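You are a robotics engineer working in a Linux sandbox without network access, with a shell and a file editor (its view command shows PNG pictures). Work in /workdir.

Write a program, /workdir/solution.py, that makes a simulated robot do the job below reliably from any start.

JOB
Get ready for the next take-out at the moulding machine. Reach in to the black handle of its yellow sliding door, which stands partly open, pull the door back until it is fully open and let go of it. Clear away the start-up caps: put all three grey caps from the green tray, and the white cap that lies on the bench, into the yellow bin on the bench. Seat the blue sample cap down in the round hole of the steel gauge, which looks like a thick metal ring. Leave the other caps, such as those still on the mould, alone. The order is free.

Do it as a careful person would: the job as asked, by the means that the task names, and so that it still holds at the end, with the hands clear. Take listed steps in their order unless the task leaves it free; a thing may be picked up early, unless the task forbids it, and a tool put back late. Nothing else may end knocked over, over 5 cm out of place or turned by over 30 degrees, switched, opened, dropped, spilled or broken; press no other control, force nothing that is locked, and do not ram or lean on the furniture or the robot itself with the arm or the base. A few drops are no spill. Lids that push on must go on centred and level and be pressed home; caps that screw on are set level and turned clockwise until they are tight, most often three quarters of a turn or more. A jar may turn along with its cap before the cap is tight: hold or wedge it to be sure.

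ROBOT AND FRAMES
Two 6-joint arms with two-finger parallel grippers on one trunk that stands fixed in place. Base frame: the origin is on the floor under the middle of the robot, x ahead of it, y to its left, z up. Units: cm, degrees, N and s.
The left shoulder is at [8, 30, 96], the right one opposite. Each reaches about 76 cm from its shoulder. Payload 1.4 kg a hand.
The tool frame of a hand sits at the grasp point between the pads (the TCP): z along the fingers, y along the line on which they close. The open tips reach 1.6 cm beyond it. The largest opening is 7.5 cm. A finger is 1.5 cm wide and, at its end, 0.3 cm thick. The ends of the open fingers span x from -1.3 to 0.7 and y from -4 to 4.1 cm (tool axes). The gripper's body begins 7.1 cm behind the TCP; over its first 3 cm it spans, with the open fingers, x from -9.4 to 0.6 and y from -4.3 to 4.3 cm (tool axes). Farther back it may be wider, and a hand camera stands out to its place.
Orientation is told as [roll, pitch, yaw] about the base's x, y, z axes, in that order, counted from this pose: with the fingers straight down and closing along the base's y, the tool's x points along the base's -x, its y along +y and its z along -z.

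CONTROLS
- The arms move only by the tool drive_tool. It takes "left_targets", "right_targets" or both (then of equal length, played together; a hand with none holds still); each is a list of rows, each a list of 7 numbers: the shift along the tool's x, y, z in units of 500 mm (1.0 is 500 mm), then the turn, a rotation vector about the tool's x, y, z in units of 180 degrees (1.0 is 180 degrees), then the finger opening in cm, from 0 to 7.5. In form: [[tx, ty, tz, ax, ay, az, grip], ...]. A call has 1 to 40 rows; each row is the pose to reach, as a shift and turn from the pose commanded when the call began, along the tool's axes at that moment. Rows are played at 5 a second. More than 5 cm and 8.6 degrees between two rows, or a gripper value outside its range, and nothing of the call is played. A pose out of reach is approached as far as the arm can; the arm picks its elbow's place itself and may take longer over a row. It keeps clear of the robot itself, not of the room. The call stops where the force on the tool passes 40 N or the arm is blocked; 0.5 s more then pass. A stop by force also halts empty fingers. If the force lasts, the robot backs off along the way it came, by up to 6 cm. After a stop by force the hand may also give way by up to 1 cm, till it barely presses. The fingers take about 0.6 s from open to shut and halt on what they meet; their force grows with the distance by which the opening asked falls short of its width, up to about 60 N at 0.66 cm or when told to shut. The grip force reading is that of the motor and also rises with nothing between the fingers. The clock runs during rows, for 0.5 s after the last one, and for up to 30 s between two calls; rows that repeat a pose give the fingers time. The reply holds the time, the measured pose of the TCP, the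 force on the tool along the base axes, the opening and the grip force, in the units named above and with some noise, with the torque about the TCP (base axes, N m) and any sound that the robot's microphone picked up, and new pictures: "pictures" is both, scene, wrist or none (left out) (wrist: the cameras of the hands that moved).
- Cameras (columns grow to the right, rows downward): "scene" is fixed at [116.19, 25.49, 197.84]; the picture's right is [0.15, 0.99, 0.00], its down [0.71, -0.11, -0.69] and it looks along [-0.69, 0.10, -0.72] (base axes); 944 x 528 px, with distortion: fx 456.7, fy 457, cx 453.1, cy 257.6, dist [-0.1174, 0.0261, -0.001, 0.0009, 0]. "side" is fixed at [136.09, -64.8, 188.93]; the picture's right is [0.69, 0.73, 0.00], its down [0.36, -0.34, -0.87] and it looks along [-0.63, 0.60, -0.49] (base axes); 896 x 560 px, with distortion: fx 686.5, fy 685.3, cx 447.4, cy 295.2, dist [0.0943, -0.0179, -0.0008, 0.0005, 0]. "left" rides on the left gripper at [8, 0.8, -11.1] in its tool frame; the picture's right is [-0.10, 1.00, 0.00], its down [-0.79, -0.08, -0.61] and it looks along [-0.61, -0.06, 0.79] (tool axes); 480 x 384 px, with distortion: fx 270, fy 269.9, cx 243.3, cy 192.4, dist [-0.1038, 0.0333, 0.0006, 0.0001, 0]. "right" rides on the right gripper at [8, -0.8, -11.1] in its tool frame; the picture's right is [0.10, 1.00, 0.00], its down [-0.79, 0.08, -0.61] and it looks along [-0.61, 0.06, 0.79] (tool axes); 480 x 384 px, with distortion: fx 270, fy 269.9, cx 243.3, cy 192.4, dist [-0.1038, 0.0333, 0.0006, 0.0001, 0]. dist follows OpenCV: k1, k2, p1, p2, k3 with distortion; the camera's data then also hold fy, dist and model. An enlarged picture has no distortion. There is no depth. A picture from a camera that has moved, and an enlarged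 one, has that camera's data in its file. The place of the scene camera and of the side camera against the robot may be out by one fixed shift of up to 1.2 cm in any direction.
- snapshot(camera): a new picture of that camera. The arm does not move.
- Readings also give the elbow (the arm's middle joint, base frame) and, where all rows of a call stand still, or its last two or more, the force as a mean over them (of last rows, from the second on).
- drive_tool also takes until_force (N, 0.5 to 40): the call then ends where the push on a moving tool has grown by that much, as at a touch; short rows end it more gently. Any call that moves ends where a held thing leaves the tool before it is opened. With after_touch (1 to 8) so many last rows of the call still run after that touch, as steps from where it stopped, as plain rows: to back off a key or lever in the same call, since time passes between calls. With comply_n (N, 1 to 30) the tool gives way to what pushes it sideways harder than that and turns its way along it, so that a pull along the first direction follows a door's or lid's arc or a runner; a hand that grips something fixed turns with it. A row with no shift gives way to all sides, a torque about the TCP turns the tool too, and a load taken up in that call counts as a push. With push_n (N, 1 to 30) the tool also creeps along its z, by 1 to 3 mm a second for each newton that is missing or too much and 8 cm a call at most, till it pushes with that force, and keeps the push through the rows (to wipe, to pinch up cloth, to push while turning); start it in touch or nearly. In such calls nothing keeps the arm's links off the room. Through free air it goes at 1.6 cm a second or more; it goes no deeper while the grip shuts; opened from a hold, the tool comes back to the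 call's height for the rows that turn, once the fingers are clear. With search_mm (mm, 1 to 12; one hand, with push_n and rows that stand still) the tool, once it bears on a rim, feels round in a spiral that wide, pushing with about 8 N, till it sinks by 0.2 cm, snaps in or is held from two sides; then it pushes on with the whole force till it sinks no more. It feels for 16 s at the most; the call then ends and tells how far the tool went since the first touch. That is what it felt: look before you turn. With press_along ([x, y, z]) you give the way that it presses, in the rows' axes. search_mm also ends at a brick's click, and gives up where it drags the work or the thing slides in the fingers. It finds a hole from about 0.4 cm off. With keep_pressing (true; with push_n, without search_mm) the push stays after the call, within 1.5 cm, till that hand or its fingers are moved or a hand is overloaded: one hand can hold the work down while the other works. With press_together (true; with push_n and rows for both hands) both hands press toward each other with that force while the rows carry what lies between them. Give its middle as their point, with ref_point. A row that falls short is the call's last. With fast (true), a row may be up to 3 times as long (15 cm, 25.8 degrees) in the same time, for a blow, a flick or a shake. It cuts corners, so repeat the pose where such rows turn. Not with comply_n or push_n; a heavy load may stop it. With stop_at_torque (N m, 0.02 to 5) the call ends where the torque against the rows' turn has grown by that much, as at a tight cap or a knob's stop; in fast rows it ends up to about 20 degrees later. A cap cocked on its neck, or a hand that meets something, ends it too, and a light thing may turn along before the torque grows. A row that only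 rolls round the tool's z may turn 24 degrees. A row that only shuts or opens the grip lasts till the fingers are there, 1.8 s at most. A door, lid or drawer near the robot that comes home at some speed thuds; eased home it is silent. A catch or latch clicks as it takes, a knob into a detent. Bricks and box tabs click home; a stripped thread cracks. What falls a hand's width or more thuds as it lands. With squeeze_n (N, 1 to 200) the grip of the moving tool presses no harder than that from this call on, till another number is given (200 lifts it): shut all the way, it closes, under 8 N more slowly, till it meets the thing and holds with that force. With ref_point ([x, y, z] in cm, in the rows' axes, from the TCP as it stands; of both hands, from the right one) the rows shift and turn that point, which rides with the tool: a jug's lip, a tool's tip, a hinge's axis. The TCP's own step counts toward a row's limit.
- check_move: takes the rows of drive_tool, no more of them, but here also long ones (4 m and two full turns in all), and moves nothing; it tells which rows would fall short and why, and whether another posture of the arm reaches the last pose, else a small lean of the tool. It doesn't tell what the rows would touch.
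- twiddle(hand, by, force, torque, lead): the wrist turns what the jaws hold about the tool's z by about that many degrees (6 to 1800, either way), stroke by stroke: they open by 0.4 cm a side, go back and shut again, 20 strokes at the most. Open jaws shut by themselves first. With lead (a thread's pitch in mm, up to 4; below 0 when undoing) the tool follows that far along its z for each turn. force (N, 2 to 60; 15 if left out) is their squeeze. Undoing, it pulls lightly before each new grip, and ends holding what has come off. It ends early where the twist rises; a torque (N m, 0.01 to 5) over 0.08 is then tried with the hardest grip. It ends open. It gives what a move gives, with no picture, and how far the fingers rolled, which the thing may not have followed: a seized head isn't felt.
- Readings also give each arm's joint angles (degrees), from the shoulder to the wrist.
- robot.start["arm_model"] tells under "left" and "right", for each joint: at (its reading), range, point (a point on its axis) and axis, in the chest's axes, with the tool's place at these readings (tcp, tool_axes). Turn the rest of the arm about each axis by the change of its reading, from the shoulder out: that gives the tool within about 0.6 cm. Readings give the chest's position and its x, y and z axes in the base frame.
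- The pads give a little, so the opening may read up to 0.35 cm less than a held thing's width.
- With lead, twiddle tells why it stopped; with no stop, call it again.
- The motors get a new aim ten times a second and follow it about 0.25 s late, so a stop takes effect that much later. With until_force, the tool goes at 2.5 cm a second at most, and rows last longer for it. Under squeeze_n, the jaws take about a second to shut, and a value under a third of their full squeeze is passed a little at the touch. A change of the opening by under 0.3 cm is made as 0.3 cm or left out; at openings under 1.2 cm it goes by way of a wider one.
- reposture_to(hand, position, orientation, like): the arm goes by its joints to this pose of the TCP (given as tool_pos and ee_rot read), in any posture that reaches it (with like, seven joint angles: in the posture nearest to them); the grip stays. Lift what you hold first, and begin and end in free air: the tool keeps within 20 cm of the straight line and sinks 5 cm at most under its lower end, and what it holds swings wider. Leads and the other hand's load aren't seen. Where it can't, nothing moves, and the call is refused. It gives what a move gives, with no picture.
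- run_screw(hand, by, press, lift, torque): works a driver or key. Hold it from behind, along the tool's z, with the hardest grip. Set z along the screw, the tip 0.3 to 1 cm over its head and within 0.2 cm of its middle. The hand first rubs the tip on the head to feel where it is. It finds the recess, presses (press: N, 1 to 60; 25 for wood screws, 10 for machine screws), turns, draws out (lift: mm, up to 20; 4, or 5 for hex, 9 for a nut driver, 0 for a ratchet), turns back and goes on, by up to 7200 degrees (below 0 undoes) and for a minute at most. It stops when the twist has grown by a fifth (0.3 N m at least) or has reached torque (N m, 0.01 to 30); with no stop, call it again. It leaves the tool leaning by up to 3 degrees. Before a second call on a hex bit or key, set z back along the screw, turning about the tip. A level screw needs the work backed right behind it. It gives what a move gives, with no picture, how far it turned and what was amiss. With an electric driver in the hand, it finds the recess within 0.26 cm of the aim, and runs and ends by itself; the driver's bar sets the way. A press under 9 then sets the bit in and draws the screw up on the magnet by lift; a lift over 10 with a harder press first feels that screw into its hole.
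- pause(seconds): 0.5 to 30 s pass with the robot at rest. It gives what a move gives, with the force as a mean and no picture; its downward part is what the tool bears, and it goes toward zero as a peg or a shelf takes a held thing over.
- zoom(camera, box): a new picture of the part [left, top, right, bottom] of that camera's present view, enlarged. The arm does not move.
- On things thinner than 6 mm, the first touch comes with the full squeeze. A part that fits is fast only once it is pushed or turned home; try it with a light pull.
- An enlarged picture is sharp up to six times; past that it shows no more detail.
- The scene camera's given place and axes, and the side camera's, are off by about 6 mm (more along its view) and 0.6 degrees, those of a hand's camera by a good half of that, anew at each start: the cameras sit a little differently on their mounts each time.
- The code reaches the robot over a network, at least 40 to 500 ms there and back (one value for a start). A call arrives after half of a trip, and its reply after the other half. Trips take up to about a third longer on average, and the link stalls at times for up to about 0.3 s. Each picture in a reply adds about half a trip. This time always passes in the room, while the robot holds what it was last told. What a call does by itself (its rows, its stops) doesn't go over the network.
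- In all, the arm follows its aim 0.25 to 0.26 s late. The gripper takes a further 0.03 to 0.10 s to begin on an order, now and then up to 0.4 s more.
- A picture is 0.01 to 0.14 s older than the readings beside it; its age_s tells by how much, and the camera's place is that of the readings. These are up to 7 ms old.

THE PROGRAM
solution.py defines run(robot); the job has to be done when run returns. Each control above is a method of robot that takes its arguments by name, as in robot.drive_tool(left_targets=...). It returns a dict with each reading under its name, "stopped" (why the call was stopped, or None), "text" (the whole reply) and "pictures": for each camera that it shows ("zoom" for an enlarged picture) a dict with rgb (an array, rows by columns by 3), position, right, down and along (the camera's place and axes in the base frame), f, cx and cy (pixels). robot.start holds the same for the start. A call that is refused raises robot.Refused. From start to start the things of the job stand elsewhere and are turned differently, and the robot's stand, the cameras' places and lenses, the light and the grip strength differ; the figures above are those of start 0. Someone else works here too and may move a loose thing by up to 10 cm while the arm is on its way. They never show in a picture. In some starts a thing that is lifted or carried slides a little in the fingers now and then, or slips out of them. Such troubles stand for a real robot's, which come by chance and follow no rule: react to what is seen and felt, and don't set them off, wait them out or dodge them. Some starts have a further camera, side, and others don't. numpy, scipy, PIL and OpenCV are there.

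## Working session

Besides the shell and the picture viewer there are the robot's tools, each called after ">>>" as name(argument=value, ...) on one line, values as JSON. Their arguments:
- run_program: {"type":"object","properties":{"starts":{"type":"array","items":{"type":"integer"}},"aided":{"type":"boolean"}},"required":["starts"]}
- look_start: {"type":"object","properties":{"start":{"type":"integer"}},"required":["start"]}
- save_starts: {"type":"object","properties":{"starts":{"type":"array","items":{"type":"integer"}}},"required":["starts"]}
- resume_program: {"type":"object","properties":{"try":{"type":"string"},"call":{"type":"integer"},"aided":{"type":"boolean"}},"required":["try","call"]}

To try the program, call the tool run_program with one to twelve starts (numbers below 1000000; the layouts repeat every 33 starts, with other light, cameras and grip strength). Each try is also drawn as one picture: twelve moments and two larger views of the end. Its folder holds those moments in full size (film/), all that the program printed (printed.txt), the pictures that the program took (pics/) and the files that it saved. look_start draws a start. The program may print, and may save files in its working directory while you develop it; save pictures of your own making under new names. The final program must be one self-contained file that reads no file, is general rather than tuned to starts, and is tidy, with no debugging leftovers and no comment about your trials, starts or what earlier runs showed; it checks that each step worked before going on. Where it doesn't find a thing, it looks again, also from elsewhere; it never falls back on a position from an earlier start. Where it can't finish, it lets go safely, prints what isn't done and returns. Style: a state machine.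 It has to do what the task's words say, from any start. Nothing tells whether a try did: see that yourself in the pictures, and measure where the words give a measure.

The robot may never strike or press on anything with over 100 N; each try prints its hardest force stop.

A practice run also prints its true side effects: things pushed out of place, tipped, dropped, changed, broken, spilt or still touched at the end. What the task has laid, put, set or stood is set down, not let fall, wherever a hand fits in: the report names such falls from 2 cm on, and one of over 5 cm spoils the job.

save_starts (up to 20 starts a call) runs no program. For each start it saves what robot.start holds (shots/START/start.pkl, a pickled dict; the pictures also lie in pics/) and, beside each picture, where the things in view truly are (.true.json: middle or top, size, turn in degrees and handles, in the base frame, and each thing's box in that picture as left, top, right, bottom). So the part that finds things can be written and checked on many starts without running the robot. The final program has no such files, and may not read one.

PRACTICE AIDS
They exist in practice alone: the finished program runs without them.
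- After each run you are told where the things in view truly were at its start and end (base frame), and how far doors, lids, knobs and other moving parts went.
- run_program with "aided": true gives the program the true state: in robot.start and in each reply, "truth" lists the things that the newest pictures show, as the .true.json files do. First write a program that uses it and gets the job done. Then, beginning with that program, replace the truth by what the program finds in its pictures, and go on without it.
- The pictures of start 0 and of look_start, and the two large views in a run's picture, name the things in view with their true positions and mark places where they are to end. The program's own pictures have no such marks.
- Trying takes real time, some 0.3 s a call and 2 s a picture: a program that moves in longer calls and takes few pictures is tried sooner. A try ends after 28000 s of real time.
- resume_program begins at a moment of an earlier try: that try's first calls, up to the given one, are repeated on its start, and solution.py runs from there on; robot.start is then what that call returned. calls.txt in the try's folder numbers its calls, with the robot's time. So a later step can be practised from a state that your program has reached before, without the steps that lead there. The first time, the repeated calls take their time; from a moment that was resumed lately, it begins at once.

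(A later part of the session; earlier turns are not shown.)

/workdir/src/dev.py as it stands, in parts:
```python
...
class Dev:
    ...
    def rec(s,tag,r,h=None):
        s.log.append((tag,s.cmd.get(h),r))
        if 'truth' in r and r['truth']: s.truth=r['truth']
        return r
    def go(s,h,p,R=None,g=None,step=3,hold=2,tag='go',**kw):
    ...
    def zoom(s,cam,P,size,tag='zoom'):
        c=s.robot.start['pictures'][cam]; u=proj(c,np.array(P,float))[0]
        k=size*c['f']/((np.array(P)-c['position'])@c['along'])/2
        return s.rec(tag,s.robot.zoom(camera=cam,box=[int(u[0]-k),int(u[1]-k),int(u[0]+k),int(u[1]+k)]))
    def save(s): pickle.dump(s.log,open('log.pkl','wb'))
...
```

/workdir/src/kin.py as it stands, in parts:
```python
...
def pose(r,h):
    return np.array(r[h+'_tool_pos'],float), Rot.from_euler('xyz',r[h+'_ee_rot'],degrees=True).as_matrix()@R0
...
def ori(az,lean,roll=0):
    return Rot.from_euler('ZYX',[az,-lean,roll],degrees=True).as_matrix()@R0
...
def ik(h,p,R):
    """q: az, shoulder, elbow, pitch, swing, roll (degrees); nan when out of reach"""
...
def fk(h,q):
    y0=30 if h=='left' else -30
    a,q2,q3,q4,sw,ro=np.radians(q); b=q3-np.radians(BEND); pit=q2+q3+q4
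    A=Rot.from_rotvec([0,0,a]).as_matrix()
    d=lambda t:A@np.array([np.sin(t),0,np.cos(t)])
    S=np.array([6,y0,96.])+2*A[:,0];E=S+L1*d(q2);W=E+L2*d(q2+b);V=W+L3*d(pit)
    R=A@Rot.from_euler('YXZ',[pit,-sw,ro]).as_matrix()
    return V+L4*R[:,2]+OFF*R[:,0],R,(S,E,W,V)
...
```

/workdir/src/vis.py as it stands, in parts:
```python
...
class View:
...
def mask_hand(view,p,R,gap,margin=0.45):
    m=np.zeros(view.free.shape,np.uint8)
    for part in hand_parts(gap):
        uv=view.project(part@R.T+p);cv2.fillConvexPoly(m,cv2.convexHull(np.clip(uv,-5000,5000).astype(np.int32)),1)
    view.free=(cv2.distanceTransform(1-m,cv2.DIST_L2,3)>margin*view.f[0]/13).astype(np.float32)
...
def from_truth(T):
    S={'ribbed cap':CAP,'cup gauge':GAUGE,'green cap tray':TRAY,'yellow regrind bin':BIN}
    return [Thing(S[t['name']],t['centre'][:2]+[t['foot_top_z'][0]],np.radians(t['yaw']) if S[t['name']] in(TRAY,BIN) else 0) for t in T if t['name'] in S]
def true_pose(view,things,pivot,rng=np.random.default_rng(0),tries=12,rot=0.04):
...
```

```bash
cd /workdir; cat >> src/dev.py <<'E'
    def fine(s,h,p,R,step=1.0,tag='fine',hold=0,g=None,**kw):
        D=np.array([.15,.65,.48,.25,.35,.27])
        if g is not None:s.g[h]=g
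        p0,Ra=s.cmd[h];pm,Rm=pose(s.r,h);p=np.array(p,float)
        n=int(np.linalg.norm(p-pm)/step)+1;w=Rot.from_matrix(Rm.T@R).as_rotvec()
        Q=np.array([ik(h,pm+(p-pm)*k/n,Rm@Rot.from_rotvec(w*k/n).as_matrix()) for k in range(n+1)])
        lead=D*np.clip(np.diff(Q,axis=0)*n/0.15,-1,1)
        W=[fk(h,q)[:2] for q in Q[1:]+lead]
        rows=[list(Ra.T@(a-p0)/50)+list(Rot.from_matrix(Ra.T@b).as_rotvec(degrees=True)/180)+[s.g[h]] for a,b in W]
        s.r=r=s.robot.drive_tool(**{h+'_targets':rows+[rows[-1]]*hold},**kw);s.cmd[h]=W[-1]
        pm,Rm=pose(r,h);print(tag,'err',pm-p,'q',ik(h,pm,Rm)-Q[-1],'F',r[h+'_wrist_force'],r['stopped'] or '');s.rec(tag,r,h);return r
E
cat > solution.py <<'E'
import sys; sys.path.insert(0,'/workdir/src')
from dev import *
def blue(d): return [(t['centre'],t['tilt']) for t in d.truth if t['name']=='ribbed cap' and t['centre'][1]>33]+[t['centre'] for t in d.truth if t['name']=='cup gauge']
def run(robot):
    d=Dev(robot);h='left';d.g[h]=0
    R=ori(12,20);d.cmd[h]=(np.array([58.69,40.82,82.25]),R)
    p0,R=pose(d.r,h);p0=p0+[0,0.1,0]
    for off in [(0,0),(0,.15),(.15,0),(0,-.25),(-.25,0),(0.35,0)]:
        p=p0+np.r_[off,0];print('OFF',off)
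        d.fine(h,p,R);d.fine(h,p-[0,0,1.0],R);d.fine(h,p-[0,0,1.6],R,pictures='wrist');print(blue(d))
        d.fine(h,p-[0,0,3.3],R,step=0.4,pictures='wrist');print(blue(d))
        d.fine(h,pose(d.r,h)[0]+[0,0,2.5],R,step=0.6,tag='up')
    d.save()
E
```

```text
(no output)
```

>>> resume_program(try="008_start0", call=23, aided=true)

```text
start 0: the program ran to its end; ended at 74 s after 30 calls; force stops 0; side effects: sample cap is still touched; good cap was dropped, not set down; ribbed cap was let fall 13 cm into its place; picture: runs/009_start0/film.png
truly, at the start (base frame, cm): yellow safety door middle [6.4, 70.6, 151.0], slid to 50.0 (shut 0.0, open 82.0); ribbed cap middle [47.0, 26.9, 75.7], turned 0.0 degrees; yellow regrind bin middle [62.6, -1.3, 79.0], turned 0.0 degrees; ribbed cap middle [53.5, 27.2, 75.7], turned 40.0 degrees; ribbed cap middle [47.2, 20.4, 75.7], turned 80.0 degrees; ribbed cap middle [46.0, 38.0, 75.3], turned 68.0 degrees; bore of the cup gauge top [59.0, 40.4, 74.4], turned 0.0 degrees; ribbed cap middle [33.7, 10.9, 75.3], turned 164.0 degrees; green cap tray middle [57.0, 21.4, 75.7], turned 0.0 degrees; cup gauge middle [59.0, 40.4, 75.0], turned 0.0 degrees; left bench drawer middle [65.0, 8.3, 61.6], slid to 0.0 (shut 0.0, open 36.0)
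truly, at the end (base frame, cm): yellow safety door middle [6.4, 70.6, 151.0], slid to 50.0 (shut 0.0, open 82.0); ribbed cap middle [46.9, 27.0, 75.7], turned 0.0 degrees; yellow regrind bin middle [62.6, -1.3, 79.0], turned 0.0 degrees; ribbed cap middle [53.4, 27.2, 75.7], turned 40.0 degrees; ribbed cap middle [62.8, -2.0, 75.7], turned 28.0 degrees; ribbed cap middle [60.4, 39.8, 79.3], turned 68.0 degrees; bore of the cup gauge top [59.0, 40.4, 74.4], turned 0.0 degrees; ribbed cap middle [33.7, 10.9, 75.3], turned 164.0 degrees; cup gauge middle [59.0, 40.4, 75.0], turned 0.0 degrees; green cap tray middle [56.8, 21.4, 75.7], turned 0.0 degrees; left bench drawer middle [65.0, 8.3, 61.6], slid to 0.0 (shut 0.0, open 36.0); mould cleaner spray can middle [99.5, 60.0, 82.9], turned -95.0 degrees
truly, parts that move: yellow safety door slides from 0 (shut) to 820 (open) mm: 500 at the start, 500 to 500 on the way, 500 at the end; left bench drawer slides from 0 (shut) to 360 (open) mm: 0 at the start, 0 to 0 on the way, 0 at the end
 [-7.8, -2.4, 0.2] 
[([59.3, 39.9, 77.9], 1), [59.0, 40.4, 75.0]]
fine err [ 0.69 -0.5   1.06] q [-0.69 -0.72 -0.81  0.14  0.31 -0.73] F [3.9, 0.9, 5.2] 
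[([59.7, 39.9, 77.3], 0), [59.0, 40.4, 75.0]]
up err [ 0.45 -0.34 -0.01] q [-0.45  0.05  0.08 -1.02  0.15 -0.32] F [-14.7, -1.7, 0.9] 
OFF (0.15, 0)
fine err [ 0.15 -0.59 -0.68] q [-0.66  0.49  0.61 -1.1   0.26 -0.72] F [10.0, 1.1, -1.1] 
fine err [ 0.11 -0.57 -0.13] q [-0.61 -0.2   0.71 -0.71  0.15 -0.66] F [-6.4, -1.7, 0.1] 
fine err [ 0.35 -0.53  0.08] q [-0.62 -0.18  0.29 -0.8   0.2  -0.76] F [-9.9, -1.9, 0.0] 
[([59.5, 39.8, 78.0], 1), [59.0, 40.4, 75.0]]
fine err [ 0.68 -0.49  1.  ] q [-0.65 -1.09  0.11 -0.71  0.25 -0.78] F [-12.3, -2.3, 4.5] 
[([59.9, 39.9, 77.3], 0), [59.0, 40.4, 75.0]]
up err [ 0.57 -0.35  0.01] q [-0.49 -0.15  0.48 -1.63  0.18 -0.35] F [1.3, 0.1, 1.2] 
OFF (0, -0.25)
fine err [ 0.28 -0.55 -0.54] q [-0.62  0.33  0.67 -1.4   0.16 -0.67] F [10.6, 2.0, -1.3] 
fine err [ 0.63 -0.44  0.19] q [-0.59 -0.21  0.21 -1.39  0.22 -0.72] F [7.5, 0.0, 0.8] 
fine err [ 0.23 -0.56 -0.18] q [-0.63 -0.27  1.04 -1.36  0.17 -0.67] F [-2.3, -1.2, 1.2] 
[([59.2, 39.6, 77.7], 1), [59.0, 40.4, 75.0]]
fine err [ 0.6  -0.46  1.04] q [-0.6  -1.09 -0.03 -0.37  0.23 -0.74] F [4.5, 0.3, 6.3] 
[([59.6, 39.6, 77.3], 0), [59.0, 40.4, 75.0]]
up err [ 0.3  -0.27 -0.33] q [-0.42  0.01  0.84 -1.54  0.37 -0.38] F [-9.7, -0.5, -1.2] 
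OFF (-0.25, 0)
fine err [ 0.26 -0.66 -0.4 ] q [-0.8  -0.    1.01 -1.49  0.42 -0.84] F [13.7, 1.4, -1.0] 
fine err [ 0.5  -0.58  0.1 ] q [-0.77 -0.52  0.99 -1.76  0.44 -0.81] F [2.3, -0.1, 2.1] 
fine err [ 0.51 -0.53  0.26] q [-0.69 -0.43  0.44 -1.2   0.34 -0.83] F [-1.7, -0.5, 1.2] 
[([59.3, 39.8, 78.2], 0), [59.0, 40.4, 75.0]]
fine err [ 0.71 -0.5   1.01] q [-0.67 -1.02 -0.07 -0.6   0.18 -0.61] F [-10.2, -2.3, 3.2] 
[([59.5, 39.8, 77.3], 0), [59.0, 40.4, 75.0]]
up err [ 0.33 -0.34 -0.18] q [-0.38 -0.46  1.47 -2.01 -0.   -0.44] F [-8.0, -1.1, -0.3] 
OFF (0.35, 0)
fine err [ 0.46 -0.58  0.09] q [-0.7  -0.43  0.81 -1.47  0.24 -0.83] F [-6.3, -1.8, -0.9] 
fine err [ 0.48 -0.51 -0.03] q [-0.62 -0.09  0.42 -1.32  0.21 -0.76] F [2.9, 1.1, 0.7] 
fine err [ 0.2  -0.56 -0.06] q [-0.62 -0.35  0.89 -1.04  0.19 -0.76] F [1.1, 0.3, 1.1] 
[([59.5, 39.7, 77.8], 1), [59.0, 40.4, 75.0]]
fine err [ 0.71 -0.47  1.01] q [-0.63 -0.85 -0.4  -0.34  0.24 -0.76] F [3.3, 1.1, 5.5] 
[([60.1, 39.8, 77.3], 0), [59.0, 40.4, 75.0]]
up err [ 0.4  -0.3  -0.34] q [-0.37 -0.01  0.95 -1.83  0.1  -0.43] F [-5.9, -0.5, -0.7]
```

```bash
cd /workdir; cat >> src/dev.py <<'E'
    def sync(s,h):
        r=s.r;p,R=pose(r,h);t=r['time']
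        s.r=r=s.robot.reposture_to(hand=h,position=list(r[h+'_tool_pos']),orientation=list(r[h+'_ee_rot']),like=list(r[h+'_joint angles']))
        s.cmd[h]=(p,R);print('sync',r['time']-t,pose(r,h)[0]-p,[l for l in r['text'].split('\n') if not l.startswith(('left_','right_','time','chest','truth'))])
E
cat > solution.py <<'E'
import sys; sys.path.insert(0,'/workdir/src')
from dev import *
def blue(d): return [(t['centre'],t['tilt']) for t in d.truth if t['name']=='ribbed cap' and t['centre'][1]>33]+[t['centre'] for t in d.truth if t['name']=='cup gauge']
def run(robot):
    d=Dev(robot);h='left';d.g[h]=0
    p0,R=pose(d.r,h);p0=p0+[0,0.1,0];d.sync(h)
    for off in [(0,0),(0,.15),(.15,0),(0,-.25),(-.25,0),(0.35,0)]:
        p=p0+np.r_[off,0];print('OFF',off)
        d.fine(h,p,R);d.fine(h,p-[0,0,1.0],R);d.fine(h,p-[0,0,1.6],R,pictures='wrist');print(blue(d))
        d.fine(h,p-[0,0,3.3],R,step=0.4,pictures='wrist');print(blue(d))
        d.fine(h,pose(d.r,h)[0]+[0,0,2.5],R,step=0.6,tag='up')
    d.save()
E
```

```text
(no output)
```

>>> resume_program(try="008_start0", call=23, aided=true)

```text
start 0: the program ran to its end; ended at 73 s after 31 calls; force stops 0; side effects: sample cap is still touched; good cap was dropped, not set down; ribbed cap was let fall 13 cm into its place; picture: runs/010_start0/film.png
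truly, at the start (base frame, cm): yellow safety door middle [6.4, 70.6, 151.0], slid to 50.0 (shut 0.0, open 82.0); ribbed cap middle [47.0, 26.9, 75.7], turned 0.0 degrees; yellow regrind bin middle [62.6, -1.3, 79.0], turned 0.0 degrees; ribbed cap middle [53.5, 27.2, 75.7], turned 40.0 degrees; ribbed cap middle [47.2, 20.4, 75.7], turned 80.0 degrees; ribbed cap middle [46.0, 38.0, 75.3], turned 68.0 degrees; bore of the cup gauge top [59.0, 40.4, 74.4], turned 0.0 degrees; ribbed cap middle [33.7, 10.9, 75.3], turned 164.0 degrees; green cap tray middle [57.0, 21.4, 75.7], turned 0.0 degrees; cup gauge middle [59.0, 40.4, 75.0], turned 0.0 degrees; left bench drawer middle [65.0, 8.3, 61.6], slid to 0.0 (shut 0.0, open 36.0)
truly, at the end (base frame, cm): yellow safety door middle [6.4, 70.6, 151.0], slid to 50.0 (shut 0.0, open 82.0); ribbed cap middle [46.9, 27.0, 75.7], turned 0.0 degrees; yellow regrind bin middle [62.6, -1.3, 79.0], turned 0.0 degrees; ribbed cap middle [53.4, 27.2, 75.7], turned 40.0 degrees; ribbed cap middle [62.8, -2.0, 75.7], turned 28.0 degrees; ribbed cap middle [58.9, 40.3, 79.2], turned 68.0 degrees; bore of the cup gauge top [59.0, 40.4, 74.4], turned 0.0 degrees; ribbed cap middle [33.7, 10.9, 75.3], turned 164.0 degrees; cup gauge middle [59.0, 40.4, 75.0], turned 0.0 degrees; green cap tray middle [56.8, 21.4, 75.7], turned 0.0 degrees; left bench drawer middle [65.0, 8.3, 61.6], slid to 0.0 (shut 0.0, open 36.0)
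truly, parts that move: yellow safety door slides from 0 (shut) to 820 (open) mm: 500 at the start, 500 to 500 on the way, 500 at the end; left bench drawer slides from 0 (shut) to 360 (open) mm: 0 at the start, 0 to 0 on the way, 0 at the end
.05] F [-0.5, 0.0, 1.5] 
[([58.9, 40.4, 77.8], 1), [59.0, 40.4, 75.0]]
fine err [-0.16 -0.06  1.01] q [-0.03 -0.78 -0.91  2.08  0.   -0.03] F [-3.5, -2.3, 5.8] 
[([58.8, 40.4, 77.3], 1), [59.0, 40.4, 75.0]]
up err [-0.07 -0.06 -0.35] q [-0.04  0.47 -0.16  0.09 -0.03  0.05] F [1.2, 0.6, -1.6] 
OFF (0.15, 0)
fine err [-0.02 -0.04  0.24] q [-0.01 -0.51  0.46 -0.15 -0.02 -0.2 ] F [-7.9, -1.0, 0.6] 
fine err [-0.24 -0.03 -0.08] q [ 0.02 -0.22  0.55  0.07 -0.05  0.11] F [-3.1, -0.6, 1.3] 
fine err [-0.03 -0.04  0.11] q [-0.07 -0.05 -0.17  0.32  0.16 -0.16] F [0.5, 0.7, 1.9] 
[([59.1, 40.5, 78.0], 1), [59.0, 40.4, 75.0]]
fine err [-0.1  -0.02  0.75] q [ 0.03 -0.77 -0.27  1.13 -0.11  0.03] F [-1.4, 0.2, 2.9] 
[([59.0, 40.4, 77.0], 1), [59.0, 40.4, 75.0]]
up err [-0.09  0.02 -0.5 ] q [ 0.08  0.68 -0.25  0.06 -0.13  0.07] F [-6.8, -1.8, -2.0] 
OFF (0, -0.25)
fine err [-0.1   0.03 -0.37] q [ 0.02  0.31  0.21 -0.21  0.19 -0.27] F [-0.5, 0.5, -1.3] 
fine err [-0.14  0.05  0.01] q [ 0.11 -0.17  0.26  0.1  -0.11  0.01] F [1.1, 0.0, 1.4] 
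fine err [-0.07  0.06  0.05] q [ 0.04 -0.22  0.31 -0.09  0.12 -0.05] F [0.2, 0.1, 1.5] 
[([58.9, 40.4, 78.0], 1), [59.0, 40.4, 75.0]]
fine err [-0.2   0.02  1.03] q [ 0.06 -1.14 -0.22  1.56 -0.03  0.06] F [-5.2, -0.2, 5.1] 
[([58.7, 40.3, 77.3], 1), [59.0, 40.4, 75.0]]
up err [-0.12  0.03 -0.37] q [ 0.06  0.37  0.08 -0.05  0.01 -0.04] F [2.4, 1.2, -2.8] 
OFF (-0.25, 0)
fine err [-0.21 -0.07 -0.26] q [-0.03 -0.18  0.89 -0.42 -0.03  0.07] F [-6.3, -1.6, -1.4] 
fine err [-0.1  -0.13  0.11] q [-0.12 -0.6   0.91 -0.41  0.08 -0.21] F [5.1, 1.5, 0.7] 
fine err [ 0.   -0.06  0.2 ] q [-0.06 -0.3   0.14  0.07 -0.05  0.13] F [-1.9, -0.3, 0.6] 
[([58.7, 40.3, 78.1], 1), [59.0, 40.4, 75.0]]
fine err [-0.04 -0.02  1.04] q [-0.02 -1.31  0.16  0.85  0.01 -0.01] F [2.5, 0.0, 4.8] 
[([58.7, 40.3, 77.3], 1), [59.0, 40.4, 75.0]]
up err [-0.18 -0.07 -0.4 ] q [-0.03  0.13  0.61 -0.34  0.   -0.04] F [0.0, -0.9, -3.8] 
OFF (0.35, 0)
fine err [0.27 0.   0.53] q [-0.06 -0.32 -0.48  0.1  -0.    0.05] F [-10.8, -1.8, 0.1] 
fine err [-0.22 -0.02 -0.22] q [ 0.03 -0.07  0.58 -0.11 -0.05  0.12] F [-2.2, -1.0, -0.4] 
fine err [-0.08 -0.12  0.13] q [-0.14 -0.   -0.35  0.65  0.14 -0.13] F [-7.9, -1.1, 1.8] 
[([59.2, 40.4, 78.1], 2), [59.0, 40.4, 75.0]]
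fine err [-0.29 -0.02  1.04] q [ 0.07 -0.9  -0.74  2.24 -0.14  0.07] F [-4.3, -1.1, 3.5] 
[([59.0, 40.4, 77.3], 2), [59.0, 40.4, 75.0]]
up err [-0.07 -0.08 -0.46] q [-0.1   0.96 -0.9   0.64  0.08 -0.  ] F [0.2, 0.3, -2.8]
```

```bash
cd /workdir; head -14 runs/010_start0/printed.txt
```

```text
sync 1.0 [-0.01  0.01 -0.05] []
OFF (0, 0)
fine err [-0.02 -0.05 -0.04] q [-0.05 -0.08  0.25 -0.16  0.05 -0.14] F [-3.2, -0.9, -0.1] 
fine err [-0.13 -0.03 -0.18] q [ 0.03 -0.07  0.51 -0.25 -0.08 -0.07] F [-11.6, -2.1, 0.3] 
fine err [-0.12 -0.09 -0.12] q [-0.07 -0.23  0.71 -0.38  0.02 -0.07] F [4.2, 0.3, 1.7] 
[([58.9, 40.3, 77.7], 0), [59.0, 40.4, 75.0]]
fine err [-0.06 -0.06  1.04] q [-0.05 -1.14 -0.19  1.23  0.02 -0.05] F [-1.8, -0.5, 5.5] 
[([58.9, 40.3, 77.3], 0), [59.0, 40.4, 75.0]]
up err [-0.1  -0.05 -0.41] q [-0.03  0.12  0.68 -0.6   0.01 -0.03] F [-0.2, 0.1, -2.5] 
OFF (0, 0.15)
fine err [-0.09 -0.1  -0.04] q [-0.09 -0.21  0.48 -0.17  0.06 -0.18] F [-1.5, -0.9, 0.4] 
fine err [-0.04 -0.05  0.07] q [-0.01 -0.21  0.25 -0.04 -0.17  0.18] F [-6.9, -2.8, 1.7] 
fine err [-0.13 -0.05 -0.03] q [-0.06  0.11 -0.2   0.5   0.11 -0.05] F [-0.5, 0.0, 1.5] 
[([58.9, 40.4, 77.8], 1), [59.0, 40.4, 75.0]]
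```

```bash
cd /workdir; cat > solution.py <<'E'
import sys; sys.path.insert(0,'/workdir/src')
from dev import *
def blue(d): return [(t['centre'],t['tilt']) for t in d.truth if t['name']=='ribbed cap' and t['centre'][1]>33]+[t['centre'] for t in d.truth if t['name']=='cup gauge']
def run(robot):
    d=Dev(robot);h='left';d.g[h]=0
    p0,R=pose(d.r,h);p0=p0+[0.05,0.1,0];d.sync(h)
    for off in [(0,0),(0,.2),(.2,0),(-.2,-.2)]:
        p=p0+np.r_[off,0];print('OFF',off)
        d.fine(h,p,R);d.fine(h,p-[0,0,1.7],R,pictures='wrist');print(blue(d))
        d.r=r=robot.drive_tool(left_targets=[[0]*7]*3,push_n=8,search_mm=4,press_along=list(R.T@[0,0,-1]),pictures='wrist');d.rec('search',r)
        print(r['time'],pose(r,h)[0],r[h+'_wrist_force'],r[h+'_finger_gap'],[l for l in r['text'].split('\n') if not l.startswith(('left_','right_','time','chest','truth'))]);print(blue(d))
        if off==(0,0):
            d.rec('z',robot.zoom(camera='left',box=[150,0,330,180]))
            d.rec('z',robot.zoom(camera='side',box=[510,415,580,470]))
        pm,Rm=pose(r,h);d.cmd[h]=(pm,Rm);d.go(h,pm+[0,0,4],step=.7,tag='up');d.sync(h)
    d.save()
E
```

```text
(no output)
```

>>> resume_program(try="008_start0", call=23, aided=true)

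```text
start 0: the program ran to its end; ended at 108 s after 23 calls; force stops 0; side effects: sample cap is still touched; good cap was dropped, not set down; ribbed cap was let fall 13 cm into its place; picture: runs/011_start0/film.png
truly, at the start (base frame, cm): yellow safety door middle [6.4, 70.6, 151.0], slid to 50.0 (shut 0.0, open 82.0); ribbed cap middle [47.0, 26.9, 75.7], turned 0.0 degrees; yellow regrind bin middle [62.6, -1.3, 79.0], turned 0.0 degrees; ribbed cap middle [53.5, 27.2, 75.7], turned 40.0 degrees; ribbed cap middle [47.2, 20.4, 75.7], turned 80.0 degrees; ribbed cap middle [46.0, 38.0, 75.3], turned 68.0 degrees; bore of the cup gauge top [59.0, 40.4, 74.4], turned 0.0 degrees; ribbed cap middle [33.7, 10.9, 75.3], turned 164.0 degrees; green cap tray middle [57.0, 21.4, 75.7], turned 0.0 degrees; cup gauge middle [59.0, 40.4, 75.0], turned 0.0 degrees; left bench drawer middle [65.0, 8.3, 61.6], slid to 0.0 (shut 0.0, open 36.0)
truly, at the end (base frame, cm): yellow safety door middle [6.4, 70.6, 151.0], slid to 50.0 (shut 0.0, open 82.0); ribbed cap middle [46.9, 27.0, 75.7], turned 0.0 degrees; yellow regrind bin middle [62.6, -1.3, 79.0], turned 0.0 degrees; ribbed cap middle [53.4, 27.2, 75.7], turned 40.0 degrees; ribbed cap middle [62.8, -2.0, 75.7], turned 28.0 degrees; ribbed cap middle [57.2, 40.1, 76.8], turned 68.0 degrees; bore of the cup gauge top [57.0, 40.0, 74.4], turned 0.0 degrees; ribbed cap middle [33.7, 10.9, 75.3], turned 164.0 degrees; cup gauge middle [57.0, 40.0, 75.0], turned 0.0 degrees; green cap tray middle [56.8, 21.4, 75.7], turned 0.0 degrees; left bench drawer middle [65.0, 8.3, 61.6], slid to 0.0 (shut 0.0, open 36.0)
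truly, parts that move: yellow safety door slides from 0 (shut) to 820 (open) mm: 500 at the start, 500 to 500 on the way, 500 at the end; left bench drawer slides from 0 (shut) to 360 (open) mm: 0 at the start, 0 to 0 on the way, 0 at the end
.0, -120.0]", 'the left tool went since the first touch: [0.07, 0.09, -1.45]', 'stopped in row 3 (left hand): it sank and bears again, or is held from two sides; the commanded pose is now the measured one']
[([59.0, 40.4, 75.9], 1), [59.0, 40.4, 75.0]]
up t 47.8 cmd [59.   40.38 81.66] err [-0.41 -0.11 -1.54] [-0.18  1.29  0.03] F [-0.9, -0.7, -1.7] [-0.42, 0.17, -3.17] gap 5.63 12.7  
sync 0.8000000000000043 [-0.01  0.02  0.08] []
OFF (0, 0.2)
fine err [ 0.07  0.03 -0.05] q [-0.02  0.74 -1.36  0.92  0.13 -0.11] F [-2.3, -1.6, -0.9] 
fine err [ 0.01 -0.1   0.02] q [-0.04  0.23 -0.51  0.49 -0.26  0.15] F [-1.5, -1.1, 0.8] 
[([59.0, 40.4, 77.9], 1), [59.0, 40.4, 75.0]]
69.8 [59.08 40.24 77.46] [1.7, 1.7, 10.8] 5.63 ["left joints allow a turn about the tool's z of: [120.0, -120.0]", 'the left tool went since the first touch: [0.01, -0.01, -0.34]']
[([59.1, 40.4, 75.9], 0), [59.0, 40.4, 75.0]]
up t 72.1 cmd [59.08 40.24 81.46] err [-0.04 -0.03 -3.69] [0.05 0.21 0.04] F [-1.4, 1.2, -2.2] [-1.14, 1.08, -1.83] gap 5.63 13.2  
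sync 0.8000000000000114 [0.06 0.12 0.  ] []
OFF (0.2, 0)
fine err [-0.23 -0.05 -0.56] q [-0.04  0.18  0.86 -0.54  0.14 -0.13] F [-12.1, -2.7, -0.1] 
fine err [0.01 0.   0.23] q [ 0.03  0.03 -0.6   0.67 -0.15  0.12] F [0.4, 0.0, 1.5] 
[([59.1, 40.4, 78.1], 2), [59.0, 40.4, 75.0]]
80.1 [59.13 40.46 77.62] [1.7, 0.1, -0.1] 5.63 ["left joints allow a turn about the tool's z of: [120.0, -120.0]", 'the left tool went since the first touch: [0.02, 0.07, -1.38]', 'stopped in row 3 (left hand): it sank and bears again, or is held from two sides; the commanded pose is now the measured one']
[([59.1, 40.4, 75.9], 2), [59.1, 40.4, 75.0]]
up t 82.5 cmd [59.13 40.46 81.62] err [-0.39 -0.08 -1.31] [-0.25  1.17 -0.  ] F [0.0, -0.5, -1.8] [0.95, 0.48, -2.61] gap 5.63 13.3  
sync 0.7999999999999972 [-0.05 -0.01 -0.26] []
OFF (-0.2, -0.2)
fine err [-0.26  0.   -0.42] q [ 0.09  0.2   0.5  -0.09 -0.08 -0.11] F [14.2, 2.6, -1.4] 
fine err [-0.1   0.09  0.26] q [ 0.12 -0.31 -0.03  0.43 -0.08  0.21] F [2.4, 0.1, 2.4] 
[([58.6, 40.4, 78.2], 1), [58.7, 40.4, 75.0]]
104.9 [59.11 40.38 77.89] [2.8, 0.6, 10.9] 5.63 ["left joints allow a turn about the tool's z of: [120.0, -120.0]", 'the left tool went since the first touch: [0.09, 0.0, -0.39]']
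[([58.9, 40.4, 76.8], 13), [58.8, 40.4, 75.0]]
up t 107.2 cmd [59.11 40.38 81.89] err [-1.61 -0.37 -3.79] [-0.86  4.52 -0.06] F [-4.3, -1.2, -0.2] [-5.83, -0.93, -0.62] gap 5.66 13.7  
sync 0.7999999999999972 [0.01 0.1  0.03] []
```

```bash
cd /workdir; cat > t.py <<'E'
import sys,pickle; sys.path.insert(0,'src')
from kin import *
import vis
np.set_printoptions(precision=2,suppress=True,linewidth=170,sign=' ')
L=pickle.load(open('runs/011_start0/log.pkl','rb'))
for i,(tag,c,r) in enumerate(L):
    if tag=='z':
        z=r['pictures']['zoom'];print({k:np.round(v,3) for k,v in z.items() if k not in('rgb','model')},r.keys())
        if L[i-1][0]=='search': print({k:np.round(v,3) for k,v in L[i-1][2]['pictures']['left'].items() if k not in('rgb','model')})
F=pickle.load(open('fingers.pkl','rb'));print(type(F),F[1][0] if isinstance(F,(tuple,list)) else F.keys())
L=pickle.load(open('runs/004_start0/log.pkl','rb'))
for tag,c,r in L:
    if tag=='view':
        v=vis.View(r['pictures']['left']);p,R=pose(r,'left');vis.mask_hand(v,p,R,7.5,0.2)
        sc,d,w=vis.true_pose(v,vis.from_truth(L[0][2]['truth']),p)
        print('%.2f'%sc,ik('left',p,R).round(),'base',d,w,'tool',R.T@d,R.T@w)
E
python3 t.py; ls runs/011_start0/pics | head -8
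```

```text
{'position': array([ 47.71,  38.78,  85.39]), 'right': array([-0.12,  0.99,  0.03]), 'down': array([ 0.53,  0.04,  0.85]), 'along': array([ 0.84,  0.12, -0.53]), 'f': np.float64(539.8), 'cx': np.float64(247.1), 'cy': np.float64(408.7), 'age_s': np.float64(0.119)} dict_keys(['stopped', 'text', '2.00 times; it has an f, cx and cy of its own', 'truth', 'pictures'])
{'position': array([ 47.71,  38.77,  85.39]), 'right': array([-0.12,  0.99,  0.03]), 'down': array([ 0.53,  0.04,  0.85]), 'along': array([ 0.84,  0.12, -0.53]), 'f': np.float64(270.0), 'cx': np.float64(243.3), 'cy': np.float64(192.4), 'fy': np.float64(269.9), 'dist': array([-0.1 ,  0.03,  0.  ,  0.  ,  0.  ]), 'age_s': np.float64(0.122)}
{'position': array([136.09, -64.8 , 188.93]), 'right': array([ 0.69,  0.72,  0.  ]), 'down': array([ 0.36, -0.34, -0.87]), 'along': array([-0.63,  0.6 , -0.49]), 'f': np.float64(7063.9), 'cx': np.float64(-549.8), 'cy': np.float64(-1227.6), 'age_s': np.float64(0.103)} dict_keys(['stopped', 'text', '10.29 times; it has an f, cx and cy of its own', 'truth', 'pictures'])
<class 'tuple'> [ 0.24 -0.04 -0.66 -0.01 -0.   -0.  ]
0.62 [-0. 27. 87. 68.  0.  0.] base [-0.09  0.    0.85] [ 1.05 -1.73  0.38] tool [ 0.1   0.01 -0.85] [-1.05 -1.72 -0.4 ]
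0.61 [-5. 38. 82. 61.  0. -5.] base [-0.05  0.05  0.9 ] [ 0.85 -1.54  0.54] tool [ 0.05  0.06 -0.9 ] [-0.86 -1.54 -0.55]
0.58 [ -5.  29.  95.  48.   5. -34.] base [-0.23 -0.46  0.81] [ 1.43 -1.43  0.58] tool [ 0.3  -0.29 -0.87] [-0.62 -1.95 -0.49]
0.57 [-7. 29. 95. 47. -4. 23.] base [-0.18  0.13  0.88] [ 0.86 -1.68  0.74] tool [ 0.08  0.03 -0.9 ] [-1.68 -1.04 -0.48]
0.61 [-0. 25. 89. 47. -1.  0.] base [-0.58 -0.15  0.82] [ 0.81 -1.84  0.54] tool [ 0.28 -0.16 -0.96] [-0.95 -1.84 -0.23]
0.57 [10. 43. 74. 48.  0. -0.] base [-0.51 -0.17  0.84] [ 1.01 -1.72  0.46] tool [ 0.28 -0.08 -0.95] [-0.81 -1.86 -0.25]
0.56 [ 8. 36. 87. 27. -3.  6.] base [-0.79  0.13  0.78] [ 0.79 -1.72  1.13] tool [ 0.3   0.14 -1.07] [-1.23 -1.73 -0.61]
0.60 [ 0. 36. 83. 22. -0.  0.] base [-0.89  0.08  0.7 ] [ 0.41 -1.52  0.92] tool [ 0.26  0.07 -1.1 ] [-0.91 -1.52 -0.45]
0.62 [-11.  41.  65.  44.   0.  -1.] base [-0.59  0.09  0.87] [ 0.32 -1.2   0.76] tool [ 0.08 -0.02 -1.05] [-0.84 -1.13 -0.38]
0.60 [-23.  40.  59.  56.  -0.   1.] base [-0.24  0.03  1.12] [ 0.97 -0.39  0.69] tool [-0.25 -0.07 -1.11] [-1.24  0.06 -0.2 ]
0.68 [-29.  49.  47.  48.  -1.   1.] base [-0.44  0.19  0.48] [-0.19 -1.68  0.91] tool [ 0.11 -0.05 -0.66] [-1.08 -1.55 -0.36]
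0.60 [-15.  31.  74.  65.  -0.   0.] base [-0.21 -0.25  0.84] [ 0.65 -1.97  0.73] tool [-0.01 -0.29 -0.85] [-1.24 -1.74 -0.52]
0.57 [-30.  25.  98.  58.   0.   0.] base [ 0.11 -0.31  0.65] [ 1.   -1.75  0.56] tool [-0.24 -0.22 -0.65] [-1.73 -1.02 -0.58]
0.61 [-5. 37. 82. 60.  0. -5.] base [-0.08 -0.09  0.89] [ 0.85 -1.63  0.48] tool [ 0.07 -0.09 -0.89] [-0.86 -1.62 -0.48]
032_left.json
032_left.png
032_scene.json
032_scene.png
035_left.json
035_left.png
036_left.json
036_left.png
```

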